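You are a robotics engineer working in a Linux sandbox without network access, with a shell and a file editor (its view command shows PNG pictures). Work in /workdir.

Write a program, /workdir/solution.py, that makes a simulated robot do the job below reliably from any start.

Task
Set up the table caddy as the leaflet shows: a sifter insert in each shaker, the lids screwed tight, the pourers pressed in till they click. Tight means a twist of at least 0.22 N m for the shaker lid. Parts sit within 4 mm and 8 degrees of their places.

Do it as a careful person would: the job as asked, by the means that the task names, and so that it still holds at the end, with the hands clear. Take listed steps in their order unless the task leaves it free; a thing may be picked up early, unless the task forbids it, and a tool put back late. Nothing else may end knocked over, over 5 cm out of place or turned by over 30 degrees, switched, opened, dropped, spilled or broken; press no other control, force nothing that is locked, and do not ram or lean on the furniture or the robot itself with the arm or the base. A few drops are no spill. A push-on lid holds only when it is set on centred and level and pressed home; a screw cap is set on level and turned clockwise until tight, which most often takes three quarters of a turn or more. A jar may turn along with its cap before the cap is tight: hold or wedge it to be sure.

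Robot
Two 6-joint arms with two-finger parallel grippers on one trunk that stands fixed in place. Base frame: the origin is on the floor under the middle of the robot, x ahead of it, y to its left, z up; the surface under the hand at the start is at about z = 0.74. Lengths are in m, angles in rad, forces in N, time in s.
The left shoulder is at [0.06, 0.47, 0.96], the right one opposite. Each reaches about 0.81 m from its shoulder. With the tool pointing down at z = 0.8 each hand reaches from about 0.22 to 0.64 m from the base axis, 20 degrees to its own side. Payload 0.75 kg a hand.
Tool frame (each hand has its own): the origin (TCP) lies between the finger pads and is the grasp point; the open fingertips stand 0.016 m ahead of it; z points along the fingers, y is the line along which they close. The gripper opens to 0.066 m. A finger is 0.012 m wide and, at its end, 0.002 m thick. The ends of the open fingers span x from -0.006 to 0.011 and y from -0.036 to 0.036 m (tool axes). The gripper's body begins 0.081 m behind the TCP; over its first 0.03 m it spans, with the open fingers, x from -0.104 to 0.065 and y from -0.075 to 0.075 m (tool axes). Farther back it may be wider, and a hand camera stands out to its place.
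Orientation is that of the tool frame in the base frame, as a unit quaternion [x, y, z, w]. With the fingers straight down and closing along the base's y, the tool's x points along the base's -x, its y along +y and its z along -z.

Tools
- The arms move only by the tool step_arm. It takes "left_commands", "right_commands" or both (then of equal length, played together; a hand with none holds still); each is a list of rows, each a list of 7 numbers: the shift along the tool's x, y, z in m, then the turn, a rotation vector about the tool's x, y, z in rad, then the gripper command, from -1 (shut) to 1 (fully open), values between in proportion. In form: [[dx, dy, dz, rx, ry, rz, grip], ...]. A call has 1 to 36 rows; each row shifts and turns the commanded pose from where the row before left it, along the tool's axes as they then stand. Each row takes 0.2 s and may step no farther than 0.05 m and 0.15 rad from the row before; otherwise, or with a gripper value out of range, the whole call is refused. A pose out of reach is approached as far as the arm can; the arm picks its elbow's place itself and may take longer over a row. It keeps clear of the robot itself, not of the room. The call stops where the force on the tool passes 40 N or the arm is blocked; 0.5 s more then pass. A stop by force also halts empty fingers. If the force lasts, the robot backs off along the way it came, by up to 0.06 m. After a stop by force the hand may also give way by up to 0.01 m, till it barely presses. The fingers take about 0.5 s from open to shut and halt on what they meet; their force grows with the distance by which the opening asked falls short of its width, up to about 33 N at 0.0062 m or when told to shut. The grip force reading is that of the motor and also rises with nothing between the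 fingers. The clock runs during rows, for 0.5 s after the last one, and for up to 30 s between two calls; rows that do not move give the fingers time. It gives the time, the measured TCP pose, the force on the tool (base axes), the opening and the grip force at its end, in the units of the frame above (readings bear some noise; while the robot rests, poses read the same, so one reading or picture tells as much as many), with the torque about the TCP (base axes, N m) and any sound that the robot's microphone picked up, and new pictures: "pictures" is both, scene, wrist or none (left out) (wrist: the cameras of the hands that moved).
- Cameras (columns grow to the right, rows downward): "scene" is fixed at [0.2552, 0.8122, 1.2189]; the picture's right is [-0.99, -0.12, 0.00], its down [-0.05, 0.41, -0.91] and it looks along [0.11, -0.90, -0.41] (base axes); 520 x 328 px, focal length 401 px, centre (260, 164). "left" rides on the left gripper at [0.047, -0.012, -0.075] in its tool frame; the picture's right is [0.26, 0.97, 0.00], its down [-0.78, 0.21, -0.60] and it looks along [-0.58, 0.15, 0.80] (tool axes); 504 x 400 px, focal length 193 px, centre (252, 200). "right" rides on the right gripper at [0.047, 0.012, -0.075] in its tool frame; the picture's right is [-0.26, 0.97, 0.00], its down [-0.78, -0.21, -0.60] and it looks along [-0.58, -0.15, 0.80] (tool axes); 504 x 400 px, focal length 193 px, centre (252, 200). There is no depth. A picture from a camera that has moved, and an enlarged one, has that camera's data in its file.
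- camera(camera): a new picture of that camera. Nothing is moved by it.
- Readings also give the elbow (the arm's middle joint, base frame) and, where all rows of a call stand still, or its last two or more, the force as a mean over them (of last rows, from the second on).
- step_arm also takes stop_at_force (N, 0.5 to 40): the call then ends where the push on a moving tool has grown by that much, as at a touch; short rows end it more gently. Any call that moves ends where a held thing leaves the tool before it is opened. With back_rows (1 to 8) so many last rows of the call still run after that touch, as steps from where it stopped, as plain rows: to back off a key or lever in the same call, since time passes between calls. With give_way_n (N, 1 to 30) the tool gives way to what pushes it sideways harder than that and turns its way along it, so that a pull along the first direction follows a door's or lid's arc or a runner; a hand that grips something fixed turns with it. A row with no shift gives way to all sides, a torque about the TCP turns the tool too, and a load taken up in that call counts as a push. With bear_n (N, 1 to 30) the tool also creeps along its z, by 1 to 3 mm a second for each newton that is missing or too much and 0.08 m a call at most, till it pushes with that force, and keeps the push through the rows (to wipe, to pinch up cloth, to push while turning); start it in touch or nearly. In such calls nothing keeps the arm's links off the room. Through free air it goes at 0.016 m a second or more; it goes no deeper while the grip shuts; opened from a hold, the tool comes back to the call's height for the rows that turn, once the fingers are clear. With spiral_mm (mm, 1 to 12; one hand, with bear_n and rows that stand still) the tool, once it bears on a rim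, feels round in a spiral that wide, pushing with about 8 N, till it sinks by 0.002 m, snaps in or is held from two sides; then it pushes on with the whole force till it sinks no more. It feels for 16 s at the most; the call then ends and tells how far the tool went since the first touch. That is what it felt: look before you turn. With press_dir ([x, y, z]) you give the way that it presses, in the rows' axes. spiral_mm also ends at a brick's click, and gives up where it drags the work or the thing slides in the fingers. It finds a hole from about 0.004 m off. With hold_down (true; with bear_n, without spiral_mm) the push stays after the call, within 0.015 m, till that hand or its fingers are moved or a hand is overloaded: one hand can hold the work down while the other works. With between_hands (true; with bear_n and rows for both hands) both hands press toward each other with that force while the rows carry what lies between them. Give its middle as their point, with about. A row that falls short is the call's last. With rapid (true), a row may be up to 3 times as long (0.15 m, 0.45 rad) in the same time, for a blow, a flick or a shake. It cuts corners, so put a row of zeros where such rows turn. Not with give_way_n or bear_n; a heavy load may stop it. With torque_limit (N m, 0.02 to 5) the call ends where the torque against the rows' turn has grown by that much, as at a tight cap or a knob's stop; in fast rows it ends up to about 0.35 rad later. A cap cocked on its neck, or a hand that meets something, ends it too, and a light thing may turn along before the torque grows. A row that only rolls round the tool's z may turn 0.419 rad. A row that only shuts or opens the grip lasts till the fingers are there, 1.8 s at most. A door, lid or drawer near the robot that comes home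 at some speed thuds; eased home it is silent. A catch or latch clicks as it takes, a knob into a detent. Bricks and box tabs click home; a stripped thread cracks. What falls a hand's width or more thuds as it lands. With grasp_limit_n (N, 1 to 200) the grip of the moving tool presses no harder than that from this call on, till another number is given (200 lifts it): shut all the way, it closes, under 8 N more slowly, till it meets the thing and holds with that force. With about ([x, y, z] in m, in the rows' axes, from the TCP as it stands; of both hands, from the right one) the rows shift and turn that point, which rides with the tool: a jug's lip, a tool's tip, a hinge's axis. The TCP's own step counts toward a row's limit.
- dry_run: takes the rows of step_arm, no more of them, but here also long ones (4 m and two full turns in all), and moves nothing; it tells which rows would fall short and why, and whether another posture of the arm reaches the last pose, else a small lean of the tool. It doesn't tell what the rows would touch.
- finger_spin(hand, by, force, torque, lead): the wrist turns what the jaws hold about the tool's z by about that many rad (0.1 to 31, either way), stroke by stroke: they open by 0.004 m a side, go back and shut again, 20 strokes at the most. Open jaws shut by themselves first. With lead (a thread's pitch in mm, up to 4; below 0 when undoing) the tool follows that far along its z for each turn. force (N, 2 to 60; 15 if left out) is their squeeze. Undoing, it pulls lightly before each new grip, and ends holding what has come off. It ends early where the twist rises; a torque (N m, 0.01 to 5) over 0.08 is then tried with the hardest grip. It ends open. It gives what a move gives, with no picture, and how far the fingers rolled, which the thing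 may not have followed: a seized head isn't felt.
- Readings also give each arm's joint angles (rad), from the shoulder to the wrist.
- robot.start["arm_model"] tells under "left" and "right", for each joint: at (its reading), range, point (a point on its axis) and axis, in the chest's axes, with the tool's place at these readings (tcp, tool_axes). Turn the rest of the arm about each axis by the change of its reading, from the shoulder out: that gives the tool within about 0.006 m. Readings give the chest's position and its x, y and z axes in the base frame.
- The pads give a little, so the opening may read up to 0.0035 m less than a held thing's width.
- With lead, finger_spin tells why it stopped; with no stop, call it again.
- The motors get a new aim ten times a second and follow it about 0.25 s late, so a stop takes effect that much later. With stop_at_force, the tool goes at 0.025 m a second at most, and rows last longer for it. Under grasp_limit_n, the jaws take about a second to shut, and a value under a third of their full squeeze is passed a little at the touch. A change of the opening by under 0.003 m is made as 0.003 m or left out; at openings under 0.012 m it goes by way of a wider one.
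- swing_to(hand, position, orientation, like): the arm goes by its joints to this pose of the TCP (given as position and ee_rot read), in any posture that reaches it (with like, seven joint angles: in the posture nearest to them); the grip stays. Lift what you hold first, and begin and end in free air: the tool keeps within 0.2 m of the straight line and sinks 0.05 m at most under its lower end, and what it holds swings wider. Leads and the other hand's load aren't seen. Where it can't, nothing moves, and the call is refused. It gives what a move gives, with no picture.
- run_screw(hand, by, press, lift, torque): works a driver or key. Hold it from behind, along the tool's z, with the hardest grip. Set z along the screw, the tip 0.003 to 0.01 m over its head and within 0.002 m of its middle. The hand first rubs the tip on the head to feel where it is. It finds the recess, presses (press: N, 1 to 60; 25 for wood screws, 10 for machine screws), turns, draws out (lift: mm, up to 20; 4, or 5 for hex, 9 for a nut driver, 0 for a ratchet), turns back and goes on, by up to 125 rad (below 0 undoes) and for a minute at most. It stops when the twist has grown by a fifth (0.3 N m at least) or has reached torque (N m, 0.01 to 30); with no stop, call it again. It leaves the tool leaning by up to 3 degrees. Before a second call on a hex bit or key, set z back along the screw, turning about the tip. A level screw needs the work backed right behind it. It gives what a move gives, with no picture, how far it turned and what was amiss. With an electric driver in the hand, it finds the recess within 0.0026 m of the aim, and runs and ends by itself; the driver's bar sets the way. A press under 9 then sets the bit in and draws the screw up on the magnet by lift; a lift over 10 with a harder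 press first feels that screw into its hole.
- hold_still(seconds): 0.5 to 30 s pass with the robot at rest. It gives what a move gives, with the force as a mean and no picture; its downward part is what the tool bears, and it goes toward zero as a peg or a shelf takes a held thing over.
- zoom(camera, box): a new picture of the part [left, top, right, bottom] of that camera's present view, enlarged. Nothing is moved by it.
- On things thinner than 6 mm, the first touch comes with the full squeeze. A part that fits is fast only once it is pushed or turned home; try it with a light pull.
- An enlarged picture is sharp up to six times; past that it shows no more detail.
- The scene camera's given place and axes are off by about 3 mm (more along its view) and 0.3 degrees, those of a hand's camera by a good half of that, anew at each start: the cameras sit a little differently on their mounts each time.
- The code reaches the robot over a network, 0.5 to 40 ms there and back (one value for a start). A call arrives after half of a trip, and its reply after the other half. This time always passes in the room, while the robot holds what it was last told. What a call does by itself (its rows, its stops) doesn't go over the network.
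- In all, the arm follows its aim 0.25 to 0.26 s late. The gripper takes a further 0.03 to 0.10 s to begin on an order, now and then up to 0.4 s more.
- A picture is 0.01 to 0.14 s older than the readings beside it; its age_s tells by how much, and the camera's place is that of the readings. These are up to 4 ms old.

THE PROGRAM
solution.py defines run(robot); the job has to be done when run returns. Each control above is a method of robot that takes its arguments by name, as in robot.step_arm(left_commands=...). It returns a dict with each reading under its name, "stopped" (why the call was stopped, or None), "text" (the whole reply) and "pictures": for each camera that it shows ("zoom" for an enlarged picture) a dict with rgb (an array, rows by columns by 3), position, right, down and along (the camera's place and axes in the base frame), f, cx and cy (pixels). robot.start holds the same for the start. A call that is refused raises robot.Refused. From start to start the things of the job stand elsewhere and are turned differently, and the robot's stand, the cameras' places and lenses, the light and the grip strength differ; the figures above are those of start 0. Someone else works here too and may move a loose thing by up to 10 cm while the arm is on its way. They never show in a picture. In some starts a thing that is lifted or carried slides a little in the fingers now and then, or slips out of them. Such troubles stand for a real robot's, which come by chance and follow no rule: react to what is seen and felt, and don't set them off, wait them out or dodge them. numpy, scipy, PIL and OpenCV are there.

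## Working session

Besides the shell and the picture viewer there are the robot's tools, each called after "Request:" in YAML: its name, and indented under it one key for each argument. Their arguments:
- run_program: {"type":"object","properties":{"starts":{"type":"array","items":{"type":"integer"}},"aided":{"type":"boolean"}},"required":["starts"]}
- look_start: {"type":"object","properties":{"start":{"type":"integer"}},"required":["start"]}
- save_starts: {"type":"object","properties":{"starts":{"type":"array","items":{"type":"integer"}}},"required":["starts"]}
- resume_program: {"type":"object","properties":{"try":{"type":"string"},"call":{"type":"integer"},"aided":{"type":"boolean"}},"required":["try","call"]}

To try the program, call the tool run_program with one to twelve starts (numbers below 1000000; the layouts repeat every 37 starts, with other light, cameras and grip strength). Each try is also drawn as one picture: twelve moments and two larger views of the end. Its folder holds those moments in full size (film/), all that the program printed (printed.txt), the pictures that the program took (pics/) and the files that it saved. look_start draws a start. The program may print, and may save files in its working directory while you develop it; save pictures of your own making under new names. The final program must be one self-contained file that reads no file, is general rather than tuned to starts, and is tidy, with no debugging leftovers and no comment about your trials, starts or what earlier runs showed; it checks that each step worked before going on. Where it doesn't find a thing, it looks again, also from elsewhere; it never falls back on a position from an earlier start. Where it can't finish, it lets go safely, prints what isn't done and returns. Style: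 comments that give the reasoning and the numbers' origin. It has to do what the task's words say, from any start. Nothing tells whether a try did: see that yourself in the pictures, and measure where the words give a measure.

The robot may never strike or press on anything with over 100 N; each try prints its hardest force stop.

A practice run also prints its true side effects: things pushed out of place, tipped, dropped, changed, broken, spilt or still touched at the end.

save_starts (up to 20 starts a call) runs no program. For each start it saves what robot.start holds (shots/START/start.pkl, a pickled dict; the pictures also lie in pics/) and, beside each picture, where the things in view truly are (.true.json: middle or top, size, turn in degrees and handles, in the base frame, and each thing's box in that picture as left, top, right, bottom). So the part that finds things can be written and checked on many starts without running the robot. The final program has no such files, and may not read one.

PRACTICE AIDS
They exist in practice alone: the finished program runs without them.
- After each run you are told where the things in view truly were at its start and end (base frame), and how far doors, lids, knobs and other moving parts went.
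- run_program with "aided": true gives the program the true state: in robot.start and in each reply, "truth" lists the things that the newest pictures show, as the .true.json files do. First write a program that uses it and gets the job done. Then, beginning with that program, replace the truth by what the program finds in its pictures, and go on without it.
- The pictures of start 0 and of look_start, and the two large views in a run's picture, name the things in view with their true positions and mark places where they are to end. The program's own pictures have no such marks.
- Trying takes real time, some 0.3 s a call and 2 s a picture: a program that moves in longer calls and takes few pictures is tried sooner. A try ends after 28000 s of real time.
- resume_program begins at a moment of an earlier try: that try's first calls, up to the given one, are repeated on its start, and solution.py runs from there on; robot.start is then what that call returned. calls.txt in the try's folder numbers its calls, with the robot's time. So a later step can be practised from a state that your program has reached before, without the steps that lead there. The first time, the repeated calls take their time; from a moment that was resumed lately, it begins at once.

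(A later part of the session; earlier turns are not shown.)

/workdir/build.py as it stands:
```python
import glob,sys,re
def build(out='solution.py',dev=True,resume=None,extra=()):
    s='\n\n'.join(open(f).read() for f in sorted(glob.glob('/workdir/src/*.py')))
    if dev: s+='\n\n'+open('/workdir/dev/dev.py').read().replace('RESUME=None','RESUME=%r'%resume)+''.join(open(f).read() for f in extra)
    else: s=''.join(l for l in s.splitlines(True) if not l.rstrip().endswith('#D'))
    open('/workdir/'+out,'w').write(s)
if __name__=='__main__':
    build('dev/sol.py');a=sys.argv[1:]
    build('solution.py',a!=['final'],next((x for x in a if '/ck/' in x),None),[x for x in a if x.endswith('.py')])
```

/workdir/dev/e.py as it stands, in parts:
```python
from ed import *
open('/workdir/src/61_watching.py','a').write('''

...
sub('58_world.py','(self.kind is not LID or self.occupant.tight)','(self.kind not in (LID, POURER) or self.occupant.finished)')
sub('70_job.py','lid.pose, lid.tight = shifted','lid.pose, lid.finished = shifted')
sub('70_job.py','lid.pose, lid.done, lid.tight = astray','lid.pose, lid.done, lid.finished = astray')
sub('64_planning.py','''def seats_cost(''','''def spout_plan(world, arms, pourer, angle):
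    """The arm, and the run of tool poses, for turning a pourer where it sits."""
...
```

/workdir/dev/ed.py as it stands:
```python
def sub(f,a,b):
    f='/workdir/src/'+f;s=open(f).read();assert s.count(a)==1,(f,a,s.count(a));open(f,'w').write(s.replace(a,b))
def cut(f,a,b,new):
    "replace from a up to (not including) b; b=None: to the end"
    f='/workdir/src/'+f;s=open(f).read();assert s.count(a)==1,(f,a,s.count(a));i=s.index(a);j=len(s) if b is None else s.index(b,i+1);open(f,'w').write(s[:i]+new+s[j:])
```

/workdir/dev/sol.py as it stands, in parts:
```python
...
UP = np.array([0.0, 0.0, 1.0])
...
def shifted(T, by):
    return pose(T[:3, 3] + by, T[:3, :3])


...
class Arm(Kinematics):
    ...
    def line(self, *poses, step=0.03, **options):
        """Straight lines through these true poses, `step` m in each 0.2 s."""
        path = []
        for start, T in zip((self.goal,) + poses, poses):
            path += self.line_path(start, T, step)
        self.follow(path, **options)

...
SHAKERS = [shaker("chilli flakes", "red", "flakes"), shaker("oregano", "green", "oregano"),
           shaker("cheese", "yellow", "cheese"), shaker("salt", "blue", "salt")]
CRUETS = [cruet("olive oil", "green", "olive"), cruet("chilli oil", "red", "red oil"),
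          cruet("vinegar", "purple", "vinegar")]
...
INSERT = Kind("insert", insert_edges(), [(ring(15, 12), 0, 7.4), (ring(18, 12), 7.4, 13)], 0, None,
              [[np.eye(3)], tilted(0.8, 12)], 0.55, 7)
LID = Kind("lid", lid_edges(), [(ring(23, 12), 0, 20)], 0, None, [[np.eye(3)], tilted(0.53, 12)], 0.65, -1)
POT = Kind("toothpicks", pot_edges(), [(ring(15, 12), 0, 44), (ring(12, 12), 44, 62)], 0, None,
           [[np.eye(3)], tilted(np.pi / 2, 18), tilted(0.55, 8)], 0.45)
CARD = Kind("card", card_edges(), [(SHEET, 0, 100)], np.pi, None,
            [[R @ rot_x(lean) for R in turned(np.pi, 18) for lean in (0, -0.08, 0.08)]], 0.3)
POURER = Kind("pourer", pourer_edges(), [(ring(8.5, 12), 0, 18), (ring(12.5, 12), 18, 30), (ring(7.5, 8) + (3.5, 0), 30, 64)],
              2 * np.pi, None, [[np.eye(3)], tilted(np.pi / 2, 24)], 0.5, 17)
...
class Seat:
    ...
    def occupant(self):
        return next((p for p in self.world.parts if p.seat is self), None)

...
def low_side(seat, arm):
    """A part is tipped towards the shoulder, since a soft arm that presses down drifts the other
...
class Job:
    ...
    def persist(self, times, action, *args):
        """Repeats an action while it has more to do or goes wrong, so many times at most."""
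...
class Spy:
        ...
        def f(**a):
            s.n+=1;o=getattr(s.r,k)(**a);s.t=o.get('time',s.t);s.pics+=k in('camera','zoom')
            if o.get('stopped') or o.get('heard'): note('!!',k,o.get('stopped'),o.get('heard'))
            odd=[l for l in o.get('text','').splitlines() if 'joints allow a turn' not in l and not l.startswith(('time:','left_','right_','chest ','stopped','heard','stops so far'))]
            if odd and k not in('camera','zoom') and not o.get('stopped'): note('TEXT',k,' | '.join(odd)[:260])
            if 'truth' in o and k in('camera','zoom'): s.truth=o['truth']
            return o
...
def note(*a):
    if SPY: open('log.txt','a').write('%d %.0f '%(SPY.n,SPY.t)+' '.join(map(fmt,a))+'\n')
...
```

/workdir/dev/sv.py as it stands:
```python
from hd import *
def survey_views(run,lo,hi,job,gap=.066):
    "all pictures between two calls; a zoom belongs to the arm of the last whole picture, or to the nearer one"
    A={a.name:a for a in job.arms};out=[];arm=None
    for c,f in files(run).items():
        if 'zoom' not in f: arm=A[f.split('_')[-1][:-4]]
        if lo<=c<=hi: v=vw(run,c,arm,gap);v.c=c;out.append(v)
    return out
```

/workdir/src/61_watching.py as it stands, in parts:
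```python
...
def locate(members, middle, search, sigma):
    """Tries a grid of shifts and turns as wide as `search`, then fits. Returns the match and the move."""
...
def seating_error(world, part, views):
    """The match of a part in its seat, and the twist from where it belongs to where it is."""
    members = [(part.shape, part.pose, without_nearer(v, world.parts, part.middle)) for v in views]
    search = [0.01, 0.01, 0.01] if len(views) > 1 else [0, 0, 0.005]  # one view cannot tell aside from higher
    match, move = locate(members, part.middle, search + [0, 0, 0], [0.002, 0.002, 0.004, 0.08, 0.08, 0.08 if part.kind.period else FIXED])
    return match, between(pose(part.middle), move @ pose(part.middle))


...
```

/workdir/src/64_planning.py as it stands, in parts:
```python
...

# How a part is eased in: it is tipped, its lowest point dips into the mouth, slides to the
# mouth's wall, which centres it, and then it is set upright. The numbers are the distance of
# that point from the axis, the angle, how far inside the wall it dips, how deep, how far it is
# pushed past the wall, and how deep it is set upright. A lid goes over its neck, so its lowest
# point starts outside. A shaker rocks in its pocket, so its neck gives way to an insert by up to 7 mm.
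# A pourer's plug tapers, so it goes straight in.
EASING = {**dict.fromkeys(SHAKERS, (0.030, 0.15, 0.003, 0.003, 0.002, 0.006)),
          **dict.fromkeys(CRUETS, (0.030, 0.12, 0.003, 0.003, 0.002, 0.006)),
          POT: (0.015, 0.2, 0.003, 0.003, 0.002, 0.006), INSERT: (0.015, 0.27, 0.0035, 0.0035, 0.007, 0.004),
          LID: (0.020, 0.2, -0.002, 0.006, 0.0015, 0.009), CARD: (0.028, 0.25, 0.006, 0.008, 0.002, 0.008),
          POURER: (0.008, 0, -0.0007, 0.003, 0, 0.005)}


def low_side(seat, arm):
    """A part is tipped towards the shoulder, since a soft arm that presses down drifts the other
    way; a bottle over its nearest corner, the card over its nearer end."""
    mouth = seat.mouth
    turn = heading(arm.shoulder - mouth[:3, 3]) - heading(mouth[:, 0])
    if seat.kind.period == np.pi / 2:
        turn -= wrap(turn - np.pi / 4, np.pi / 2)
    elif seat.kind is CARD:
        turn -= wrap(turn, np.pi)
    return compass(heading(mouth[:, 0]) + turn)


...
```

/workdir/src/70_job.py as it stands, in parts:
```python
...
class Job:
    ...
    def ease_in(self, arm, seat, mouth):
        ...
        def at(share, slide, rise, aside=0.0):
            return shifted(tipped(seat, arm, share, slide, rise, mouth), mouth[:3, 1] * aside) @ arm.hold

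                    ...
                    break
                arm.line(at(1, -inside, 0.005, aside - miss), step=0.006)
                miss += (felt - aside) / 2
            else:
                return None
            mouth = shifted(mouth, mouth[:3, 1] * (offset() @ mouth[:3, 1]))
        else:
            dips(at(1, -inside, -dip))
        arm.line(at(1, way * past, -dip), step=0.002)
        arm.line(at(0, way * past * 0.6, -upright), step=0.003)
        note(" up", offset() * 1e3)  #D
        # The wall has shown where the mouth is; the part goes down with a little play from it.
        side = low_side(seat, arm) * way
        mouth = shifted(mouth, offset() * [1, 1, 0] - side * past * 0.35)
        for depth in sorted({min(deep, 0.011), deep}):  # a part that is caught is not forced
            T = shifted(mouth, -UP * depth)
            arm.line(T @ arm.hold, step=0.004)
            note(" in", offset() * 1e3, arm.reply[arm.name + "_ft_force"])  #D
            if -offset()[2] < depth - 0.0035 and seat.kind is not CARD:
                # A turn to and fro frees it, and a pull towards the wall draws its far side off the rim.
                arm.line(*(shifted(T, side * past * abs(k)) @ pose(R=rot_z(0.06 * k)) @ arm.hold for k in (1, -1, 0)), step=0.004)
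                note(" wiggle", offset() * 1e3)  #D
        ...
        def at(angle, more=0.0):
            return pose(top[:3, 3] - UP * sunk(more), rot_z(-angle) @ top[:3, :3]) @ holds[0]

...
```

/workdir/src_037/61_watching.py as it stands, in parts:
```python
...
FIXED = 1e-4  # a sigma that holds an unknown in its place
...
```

```bash
cd /workdir/dev && export OMP_NUM_THREADS=1 OPENBLAS_NUM_THREADS=1 && cat > e1.py <<'EOF'
from ed import *
sub('61_watching.py','''    search = [0.01, 0.01, 0.01] if len(views) > 1 else [0, 0, 0.005]  # one view cannot tell aside from higher
    match, move = locate(members, part.middle, search + [0, 0, 0], [0.002, 0.002, 0.004, 0.08, 0.08, 0.08 if part.kind.period else FIXED])
''','''    sigma = [0.002, 0.002, 0.004, 0.08, 0.08, 0.08 if part.kind.period else FIXED]
    match, move = locate(members, part.middle, [0, 0, 0.005, 0, 0, 0], sigma)
    if match < part.kind.sure and len(views) > 1:  # it may stand on the rim; one view cannot tell aside from higher
        match, move = max((match, move), locate(members, part.middle, [0.01] * 3 + [0] * 3, sigma), key=lambda f: f[0])
''')
EOF
python3 e1.py && cd .. && python3 build.py && cd dev && python3 t100.py 2>&1 | grep -E "52 188|52 190|179 1149|42 136"
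```

```text
49 179 1149 vinegar 3 0.72 [ 0 -2  4 -2 -1 -3] -> 0.11 [ 2 -1 -2  0  0  0]
52 188 503 insert 3 0.86 [  4  -2   7  -8 -25   0] -> 0.34 [ 1  0 -2  0 -3  0]
52 190 501 insert 3 0.38 [1 0 1 3 5 0] -> 0.73 [ 6 -7  9  1 -1  0]
52 190 607 insert 3 0.85 [-1  0  2  1 -2  0] -> 0.86 [-1  0  2  1 -2  0]
```

```bash
cd /workdir && cat > dev/x9.py <<'EOF'

ERR=[(0,0),(-3,0),(3,0),(0,3),(0,-3),(-3,3),(5,0),(-3,-3),(3,3),(-5,0),(0,0),(7,0)]
_ease=Job.ease_in
def ease(self,arm,seat,mouth):
    s=low_side(seat,arm);a,b=self.err
    return _ease(self,arm,seat,shifted(mouth,(s*a+np.cross(UP,s)*b)/1e3))
Job.ease_in=ease
def work(self):
    seats=self.world.steps[1][:1]
    for self.err in ERR:
        note('ERR',self.err)
        self.persist(1,self.advance,seats)
        if seats[0].occupant: seats[0].occupant.done=False
Job.work=work
EOF
python3 build.py 052_start190/ck/452 dev/x9.py
```

```text
(no output)
```

Request:
resume_program:
  try: "052_start190"
  call: 452

```text
start 190: the program ran to its end; ended at 2608 s after 2022 calls; force stops 0; side effects: none; picture: runs/054_start190/film.png
truly, at the start (base frame, m): wooden caddy block middle [0.475, -0.12, 0.768], turned -90.0 degrees; chilli flakes shaker middle [0.545, 0.207, 0.793], turned -90.0 degrees; sifter insert middle [0.397, 0.196, 0.76], turned -77.0 degrees; oregano shaker middle [0.533, 0.068, 0.793], turned 95.0 degrees; sifter insert middle [0.465, 0.071, 0.76], turned -90.0 degrees; hard cheese shaker middle [0.545, 0.275, 0.793], turned -90.0 degrees; sifter insert middle [0.363, 0.272, 0.76], turned 127.0 degrees; salt shaker middle [0.57, 0.141, 0.793], turned 177.0 degrees; sifter insert middle [0.465, 0.139, 0.76], turned -90.0 degrees; olive oil cruet middle [0.298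, -0.383, 0.815], turned -46.0 degrees; chilli oil cruet middle [0.589, -0.546, 0.815], turned 162.0 degrees; vinegar cruet middle [0.288, -0.504, 0.815], turned 82.0 degrees; toothpick pot middle [0.321, -0.304, 0.785], turned -113.0 degrees; table card middle [0.453, -0.45, 0.808], turned -90.0 degrees; shaker lid middle [0.32, 0.023, 0.764], turned -127.0 degrees; shaker lid middle [0.277, -0.063, 0.761], turned 166.0 degrees
truly, at the end (base frame, m): wooden caddy block middle [0.473, -0.118, 0.768], turned -90.0 degrees; chilli flakes shaker middle [0.432, -0.023, 0.805], turned -90.0 degrees; sifter insert middle [0.435, 0.054, 0.76], turned -53.0 degrees; oregano shaker middle [0.432, -0.083, 0.801], turned 0.0 degrees; sifter insert middle [0.431, -0.047, 0.836], turned -29.0 degrees; hard cheese shaker middle [0.431, -0.153, 0.801], turned -1.0 degrees; sifter insert middle [0.445, 0.062, 0.786], turned 83.0 degrees; salt shaker middle [0.431, -0.223, 0.801], turned -90.0 degrees; sifter insert middle [0.44, 0.054, 0.773], turned -100.0 degrees; olive oil cruet middle [0.298, -0.383, 0.815], turned -46.0 degrees; chilli oil cruet middle [0.589, -0.546, 0.815], turned 161.0 degrees; vinegar cruet middle [0.288, -0.504, 0.815], turned 81.0 degrees; toothpick pot middle [0.321, -0.304, 0.785], turned -113.0 degrees; table card middle [0.451, -0.45, 0.808], turned -90.0 degrees; shaker lid middle [0.32, 0.023, 0.764], turned -127.0 degrees; shaker lid middle [0.276, -0.063, 0.76], turned 167.0 degrees
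t 2608 cpu 40 6 troubles
```

```bash
cd /workdir; grep -vE " way | ck |confirm| at " runs/054_start190/log.txt | cut -d' ' -f1,3- | cut -c1-110
```

```text
452 ERR (0, 0)
452 LEG insert left 0.04 0.036 0.01227 0.3 [0.462 0.070 0.762] chilli flakes [0.426 -0.015 0.833]
465 grip 0.0347 0.036 [2.1 -3.1 0.2 -0.4 -0.6 -0.0]
471 held 0.757 [-0.4 1.1 0.9 0.0 0.5 -0.0] 0.0347
473 caddy 0.7602 [2.9 0.4 -0.6 0.3 -0.4 -0.3]
475  dip [-0.3 -2.6 1.8 -0.2 0.0 -0.2] -4.618
477  up [-0.7 2.2 -2.9]
478  in [0.4 -1.6 -4.1] [-12.2, 14.2, 3.2]
484 caddy 0.7578 [-0.8 0.5 1.5 0.4 0.3 -0.2]
486 SEATED insert chilli flakes 0.7702 [0.4 0.3 0.6 1.8 -1.2 0.0]
486 ERR (-3, 0)
486 LEG insert left 0.04 0.036 0.01227 0.3 [0.429 -0.014 0.839] chilli flakes [0.429 -0.014 0.833]
497 grip 0.0352 0.036 [1.0 -2.3 1.2 -0.3 -0.3 0.1]
502 held 0.7376 [0.4 0.9 -0.9 0.2 0.2 -0.0] 0.0352
504 caddy 0.5558 [0.8 1.0 -0.8 -0.1 -0.4 0.0]
506  dip [1.5 -6.1 14.9 -1.6 -1.2 0.6] -9.165
508  up [1.1 -4.7 13.3]
509  in [4.7 -7.1 12.5] [-6.4, 7.8, 13.5]
510  wiggle [4.2 -6.4 11.5]
514 held 0.754 [-1.8 0.2 -1.3 0.1 0.4 -0.0] 0.0353
516 caddy 0.5107 [-0.3 -1.7 -0.2 0.1 -0.1 0.1]
518  dip [3.8 -4.3 13.1 -1.8 -0.8 1.0] -9.304
520  up [3.8 -3.4 12.4]
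521  in [4.2 -5.3 11.5] [-10.3, 12.6, 15.8]
522  wiggle [2.5 -4.9 11.6]
526 held 0.5688 [-0.9 0.2 -0.5 0.1 0.6 -0.0] 0.0353
528 caddy 0.499 [-0.4 1.9 -0.6 0.0 -0.4 -0.0]
530  dip [2.4 -4.7 12.0 -1.5 -0.7 0.7] -8.585
532  up [3.4 -4.2 11.5]
533  in [3.6 -4.9 11.5] [-11.2, 12.5, 16.5]
534  wiggle [3.6 -6.3 10.9]
538 held 0.6482 [-0.9 0.1 -2.1 0.1 -0.0 -0.0] 0.0353
540 caddy 0.5197 [-0.2 -2.0 -0.0 0.2 -0.1 0.0]
542  dip [1.7 -4.7 12.5 -1.6 -0.5 -0.0] -7.9
544  up [4.2 -3.0 11.5]
545  in [3.8 -4.5 11.0] [-11.4, 13.5, 18.0]
546  wiggle [3.1 -4.8 10.9]
550 held 0.7047 [-1.1 0.2 -1.3 0.1 0.2 -0.0] 0.0353
552 caddy 0.4748 [0.0 2.1 -0.2 -0.0 -0.2 -0.1]
554  dip [2.3 -3.9 12.4 -1.7 -0.2 1.2] -7.7
556  up [3.8 -3.3 11.2]
557  in [4.1 -5.6 10.6] [-10.8, 13.1, 18.1]
558  wiggle [3.5 -5.8 10.1]
558 TROUBLE the insert does not go in
558 ERR (3, 0)
564 caddy 0.5846 [-1.2 -0.8 0.5 0.1 -0.2 -0.3]
566 down [0.2 -6.4 4.8 -1.0 -1.4 -1.4]
572 TROUBLE the insert has moved
572 ERR (0, 3)
598 still insert 0.1529
598 faint insert 1.12 [0.314 -0.002 0.788]
614 faint insert 0.9694 [0.285 0.012 0.767]
628 faint insert 0.9521 [0.446 -0.038 0.805]
846 faint insert 0.8341 [0.459 -0.478 0.760]
863 found 19 ['insert']
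863 LEG insert left 0.4842 0.036 0.01227 0.3 [0.395 0.195 0.762] chilli flakes [0.429 -0.013 0.833]
877 grip 0.0347 0.036 [0.6 -1.1 -0.2 -0.2 -0.2 0.0]
883 held 0.4653 [0.6 0.6 -0.4 -0.1 -0.5 0.0] 0.0347
885 caddy 0.5574 [0.4 -1.3 1.4 0.3 0.3 0.3]
887  dip [-0.9 2.2 -3.1 0.3 0.5 0.1] 0.3327
889  up [-2.3 3.6 -5.0]
890  in [0.5 0.7 -6.1] [-9.1, 13.7, 1.9]
896 caddy 0.5441 [0.3 -1.3 1.0 0.4 0.3 -0.1]
898 SEATED insert chilli flakes 0.01848 [-1.3 2.0 -0.6 1.4 2.3 0.0]
912 AGAIN 0.1743 [-0.8 1.3 -5.5 5.3 -1.8 -0.0]
912 TROUBLE the insert is not in its place
912 ERR (0, -3)
940 still insert 0.1641
940 faint insert 1.558 [0.432 0.052 0.761]
954 faint insert 1.059 [0.290 -0.073 0.787]
969 faint insert 0.7267 [0.491 -0.170 0.794]
1186 faint insert 0.7203 [0.458 -0.473 0.764]
1203 found 19 ['insert']
1203 REFOUND insert [0.432 0.052 0.761] [0.003 0.067 -0.078] 1
1203 LEG insert left 0.5116 0.036 0.01227 0.3 [0.462 0.138 0.762] chilli flakes [0.429 -0.015 0.833]
1217 grip 0.0349 0.036 [1.6 -2.3 -0.2 -0.1 -0.2 0.2]
1223 held 0.4552 [0.8 0.7 -0.1 -0.1 0.1 0.0] 0.0349
1225 caddy 0.5644 [0.4 0.0 1.2 0.3 0.2 0.1]
1227  dip [-1.8 2.2 -4.0 0.4 0.4 0.0] -0.03507
1229  up [-2.0 3.7 -5.5]
1230  in [0.4 -1.1 -7.0] [-10.3, 15.0, 0.9]
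1236 caddy 0.5569 [0.5 -0.2 0.4 0.2 0.2 -0.1]
1238 SEATED insert chilli flakes 0.01307 [0.5 1.9 -0.8 -0.0 -0.8 0.0]
1252 AGAIN 0.2273 [2.1 1.2 -11.3 -3.2 -2.8 -0.0]
1252 TROUBLE the insert is not in its place
1252 ERR (-3, 3)
1280 still insert 0.2207
1280 faint insert 0.9054 [0.293 -0.071 0.791]
1296 faint insert 0.6161 [0.417 0.037 0.779]
1511 faint insert 0.8342 [0.458 -0.473 0.765]
1528 faint insert 0.7553 [0.366 -0.318 0.763]
1542 found 18 ['insert']
1542 LEG insert left 0.5116 0.036 0.01227 0.3 [0.361 0.271 0.762] chilli flakes [0.429 -0.015 0.833]
1555 grip 0.0347 0.036 [-1.0 1.5 -1.3 0.1 -0.1 0.0]
1561 held 0.5039 [-0.1 0.7 -0.0 -0.0 -0.5 0.0] 0.0347
1563 caddy 0.561 [0.3 0.1 0.6 0.1 0.3 -0.0]
1565  dip [0.6 1.5 -0.6 0.3 0.3 0.1] 1.687
1567  up [-0.1 4.7 -4.7]
1568  in [3.9 2.3 -6.0] [-10.8, 15.9, 1.5]
1574 caddy 0.5566 [0.2 -0.6 0.5 0.1 0.2 0.0]
1576 SEATED insert chilli flakes 0.02051 [0.3 1.9 -0.2 0.7 1.1 0.0]
1590 AGAIN 0.246 [0.4 0.7 -7.8 4.4 8.0 -0.0]
1590 TROUBLE the insert is not in its place
1590 ERR (5, 0)
1618 still insert 0.3443
1618 faint insert 1.078 [0.289 -0.072 0.787]
1634 faint insert 0.7325 [0.488 -0.169 0.794]
1648 faint insert 0.4735 [0.420 0.042 0.784]
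1863 faint insert 0.7927 [0.459 -0.478 0.761]
1880 found 17 ['insert']
1880 LEG insert left 1.017 0.036 0.01227 0.3 [0.432 0.052 0.761] chilli flakes [0.430 -0.015 0.833]
1890 TROUBLE the insert has moved
1890 ERR (-3, -3)
1920 still insert 0.4343
1920 faint insert 1.026 [0.432 0.048 0.773]
1934 faint insert 0.9375 [0.396 -0.068 0.789]
1949 faint insert 0.8078 [0.279 0.046 0.758]
2164 faint insert 0.7842 [0.458 -0.474 0.764]
2181 faint insert 0.6377 [0.253 -0.080 0.746]
2195 faint insert 0.6272 [0.434 0.053 0.761]
2209 faint insert 0.512 [0.458 -0.415 0.762]
2225 faint insert 0.4355 [0.367 -0.390 0.765]
2239 found 17 ['insert']
2239 REFOUND insert [0.469 -0.432 0.760] [0.036 -0.479 -0.002] -0.3643
2442 faint insert 0.8266 [0.458 -0.473 0.764]
2459 faint insert 0.5827 [0.433 0.053 0.762]
2474 found 16 ['insert']
2474 ERR (3, 3)
2474 ERR (-5, 0)
2474 ERR (0, 0)
2474 ERR (7, 0)
```

```bash
cd /workdir/dev && export OMP_NUM_THREADS=1 OPENBLAS_NUM_THREADS=1 && cat > e1.py <<'EOF'
from ed import *
cut('64_planning.py','# How a part is eased in','def low_side','''# How a part is eased in: it is tipped, its lowest point dips into the mouth, slides to the
# mouth's wall, which centres it, and then it is set upright. The numbers are the distance of
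# that point from the axis, the angle, how far inside the wall it dips, how deep, how far it is
# pushed past the wall, and how deep it is set upright. A lid goes over its neck, so its lowest
# point starts outside. A shaker rocks in its pocket, so its neck gives way to an insert by up
# to 7 mm. A pourer's plug tapers, so it goes straight in.
EASING = {**dict.fromkeys(SHAKERS, (0.030, 0.15, 0.003, 0.003, 0.0012, 0.006)),
          **dict.fromkeys(CRUETS, (0.030, 0.12, 0.003, 0.003, 0.0012, 0.006)),
          POT: (0.015, 0.2, 0.003, 0.003, 0.0012, 0.006), INSERT: (0.015, 0.27, 0.0035, 0.0035, 0.005, 0.004),
          LID: (0.020, 0.2, -0.002, 0.006, 0.0009, 0.009), CARD: (0.028, 0.25, 0.006, 0.008, 0.0012, 0.008),
          POURER: (0.008, 0, -0.0007, 0.003, 0, 0.005)}


''')
sub('70_job.py','''        arm.line(at(1, way * past, -dip), step=0.002)
        arm.line(at(0, way * past * 0.6, -upright), step=0.003)
''','''        arm.line(at(1, way * (past + 0.0008), -dip), step=0.002)
        arm.line(at(0, way * past, -upright), step=0.003)
''')
sub('70_job.py','side * past * 0.35)','side * past * 0.6)')
EOF
cat ed.py; python3 e1.py && sed -n '/^# How a part is eased/,/^def low_side/p' ../src/64_planning.py && python3 t99.py lid | cut -c1-150 | awk 'NR<10 || /\| 0\.[0-5]/'
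```

```text
def sub(f,a,b):
    f='/workdir/src/'+f;s=open(f).read();assert s.count(a)==1,(f,a,s.count(a));open(f,'w').write(s.replace(a,b))
def cut(f,a,b,new):
    "replace from a up to (not including) b; b=None: to the end"
    f='/workdir/src/'+f;s=open(f).read();assert s.count(a)==1,(f,a,s.count(a));i=s.index(a);j=len(s) if b is None else s.index(b,i+1);open(f,'w').write(s[:i]+new+s[j:])
# How a part is eased in: it is tipped, its lowest point dips into the mouth, slides to the
# mouth's wall, which centres it, and then it is set upright. The numbers are the distance of
# that point from the axis, the angle, how far inside the wall it dips, how deep, how far it is
# pushed past the wall, and how deep it is set upright. A lid goes over its neck, so its lowest
# point starts outside. A shaker rocks in its pocket, so its neck gives way to an insert by up
# to 7 mm. A pourer's plug tapers, so it goes straight in.
EASING = {**dict.fromkeys(SHAKERS, (0.030, 0.15, 0.003, 0.003, 0.0012, 0.006)),
          **dict.fromkeys(CRUETS, (0.030, 0.12, 0.003, 0.003, 0.0012, 0.006)),
          POT: (0.015, 0.2, 0.003, 0.003, 0.0012, 0.006), INSERT: (0.015, 0.27, 0.0035, 0.0035, 0.005, 0.004),
          LID: (0.020, 0.2, -0.002, 0.006, 0.0009, 0.009), CARD: (0.028, 0.25, 0.006, 0.008, 0.0012, 0.008),
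          POURER: (0.008, 0, -0.0007, 0.003, 0, 0.005)}


def low_side(seat, arm):
233 [ 5.   5.2  5.5  5.9  6.5  8.  10.1 11. ] tries [  0 218   7   7   0   1]
5.0 49_181 609 1 wiggle [ 0. -1. -0.] -2 [ 1.  0. -5.] | 0.76 [ 0 -1 -2  2  0]
5.0 52_187 719 5 wiggle [0. 0. 2.] -2 [ 2. -1. -6.] | 0.82 [ 0  0 -1  0  0]
5.1 42_144 837 3 wiggle [ 1. -1.  3.] -1 [ 1. -0. -5.] | 0.72 [ 0  0  0  2 -1]
5.1 47_168 869 1 wiggle [0. 0. 0.] 1 [ 1.  2. -5.] | 0.73 [ 0  1  1 -5  2]
5.1 47_169 782 1 wiggle [ 0.  0. -1.] -2 [ 3. -1. -5.] | 0.87 [ 1 -3  0  6  1]
5.2 42_136 739 2 wiggle [ 0. -0.  3.] -2 [ 4. -0. -5.] | 0.79 [ 1 -2  1  4  6]
5.2 42_140 734 1 wiggle [-0.  1.  0.] 2 [ 2. -1. -5.] | 0.00 [0 0 0 0 0] | 0.77 [-1  0  0  1 -1]
5.2 42_141 769 1 wiggle [ 0. -0.  4.] -2 [ 2. -1. -5.] | 0.75 [-1  2  1  2  0]
5.5 49_171 898 1 wiggle [-0.  0.  0.] -2 [ 2.  0. -6.] | 0.00 [0 0 0 0 0] | 0.84 [ 0  0  0  4 -1]
5.9 43_149 667 1 wiggle [ 1. -1. -0.] -1 [ 1. -1. -6.] | 0.00 [0 0 0 0 0] | 0.81 [-1 -2 -2  2  0]
6.3 42_137 641 1 wiggle [ 0. -0. -1.] -2 [ 0.  0. -6.] | 0.74 [ 0 -2  2  8  1] | 0.59 [ 0 -2  2  1  2]
6.4 47_168 655 1 wiggle [ 0. -0.  1.] -2 [ 2. -2. -6.] | 0.00 [0 0 0 0 0] | 0.76 [-1 -1  2  6  1]
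6.4 49_177 748 1 wiggle [-0. -2.  4.] -1 [ 1. -1. -6.] | 0.56 [ 1  0  5 -4  0] | 0.80 [1 0 3 0 5]
6.4 52_184 763 2 wiggle [ 2.  0. -1.] -2 [ 1. -1. -6.] | 0.00 [0 0 0 0 0] | 0.86 [ 0  2  0  2 -1]
6.5 42_136 831 1 wiggle [-0. -1.  0.] -2 [ 2. -2. -6.] | 0.00 [0 0 0 0 0] | 0.80 [0 0 0 2 0]
6.5 43_155 727 1 wiggle [ 0. -0. -0.] -1 [ 1. -2. -6.] | 0.00 [0 0 0 0 0] | 0.83 [-1  0  0  3 -1]
6.6 52_190 707 2 wiggle [-0. -0.  0.] 2 [ 0. -2. -6.] | 0.27 [-1  0  4 -3 -2] | 0.17 [ 0  1 -4  1  0]
6.9 52_190 1031 1 wiggle [-1.  0. -2.] 2 [ 2. -1. -7.] | 0.00 [0 0 0 0 0] | 0.12 [ 0  1 -4  1  1]
7.1 42_143 670 2 in [1. 1. 2.] 1 [ 0. -1. -7.] | 0.12 [ 0  1 -4 -2 -1] | 0.72 [ 0  0  0  0 -1]
7.2 52_193 1023 1 in [0. 1. 1.] 0 [ 1.  1. -5.] | 0.00 [0 0 0 0 0] | 0.80 [-1  0  1  1 -1]
7.6 43_150 641 1 wiggle [-0. -1.  0.] -2 [ 0. -2. -6.] | 0.00 [0 0 0 0 0] | 0.82 [1 0 2 2 6]
8.6 47_160 759 1 in [-1.  0. -1.] -3 [ 1. -2. -8.] | 0.00 [0 0 0 0 0] | 0.76 [ 0 -1 -2  2  0]
8.7 49_175 961 1 in [0. 1. 1.] -2 [ 0.  2. -4.] | 0.00 [0 0 0 0 0] | 0.89 [ 0  1  1  1 -1]
8.9 52_192 706 1 in [2. 1. 1.] -1 [ 1.  0. -9.] | 0.00 [0 0 0 0 0] | 0.77 [1 2 1 2 7]
9.1 47_160 1114 1 in [ 1. -1.  1.] -2 [ 1.  0. -9.] | 0.00 [0 0 0 0 0] | 0.87 [-2  0  0  1 -1]
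9.5 42_138 1340 1 in [0. 1. 1.] 2 [ 2.  2. -7.] | 0.00 [0 0 0 0 0] | 0.76 [0 1 0 3 1]
9.6 42_138 1161 1 in [ 2. -2.  1.] -0 [ -0.   1. -10.] | 0.00 [0 0 0 0 0] | 0.79 [-1  1  1  2  1]
9.8 52_186 789 1 wiggle [ 0. -0.  1.] -2 [ 2. -2. -6.] | 0.00 [0 0 0 0 0] | 0.84 [-2 -1 -1  2 -1]
9.9 47_161 836 1 in [0. 0. 0.] -1 [-0.  1. -8.] | 0.00 [0 0 0 0 0] | 0.80 [-1  0  0  0  1]
10.4 42_135 1007 1 in [0. 0. 0.] 2 [  0.  -0. -10.] | 0.00 [0 0 0 0 0] | 0.80 [-2  0 -1  3  0]
10.5 42_139 847 1 wiggle [1. 0. 0.] -1 [ 1.  0. -5.] | 0.00 [0 0 0 0 0] | 0.80 [0 1 0 2 1]
10.8 43_157 776 1 in [-1.  1.  0.] 3 [-0.  0. -9.] | 0.00 [0 0 0 0 0] | 0.85 [0 1 0 0 0]
11.3 52_192 794 1 wiggle [ 1.  2. -0.] -0 [ 1. -0. -6.] | 0.00 [0 0 0 0 0] | 0.85 [-1  0  0  3 -1]
```

```bash
cd /workdir && export OMP_NUM_THREADS=1 OPENBLAS_NUM_THREADS=1 && python3 build.py && wc -l solution.py && ls runs | tail -20
```

```text
2830 solution.py
049_start179
049_start180
049_start181
049_start182
050_start176
051_start181
052_start183
052_start184
052_start185
052_start186
052_start187
052_start188
052_start189
052_start190
052_start191
052_start192
052_start193
052_start194
053_start190
054_start190
```

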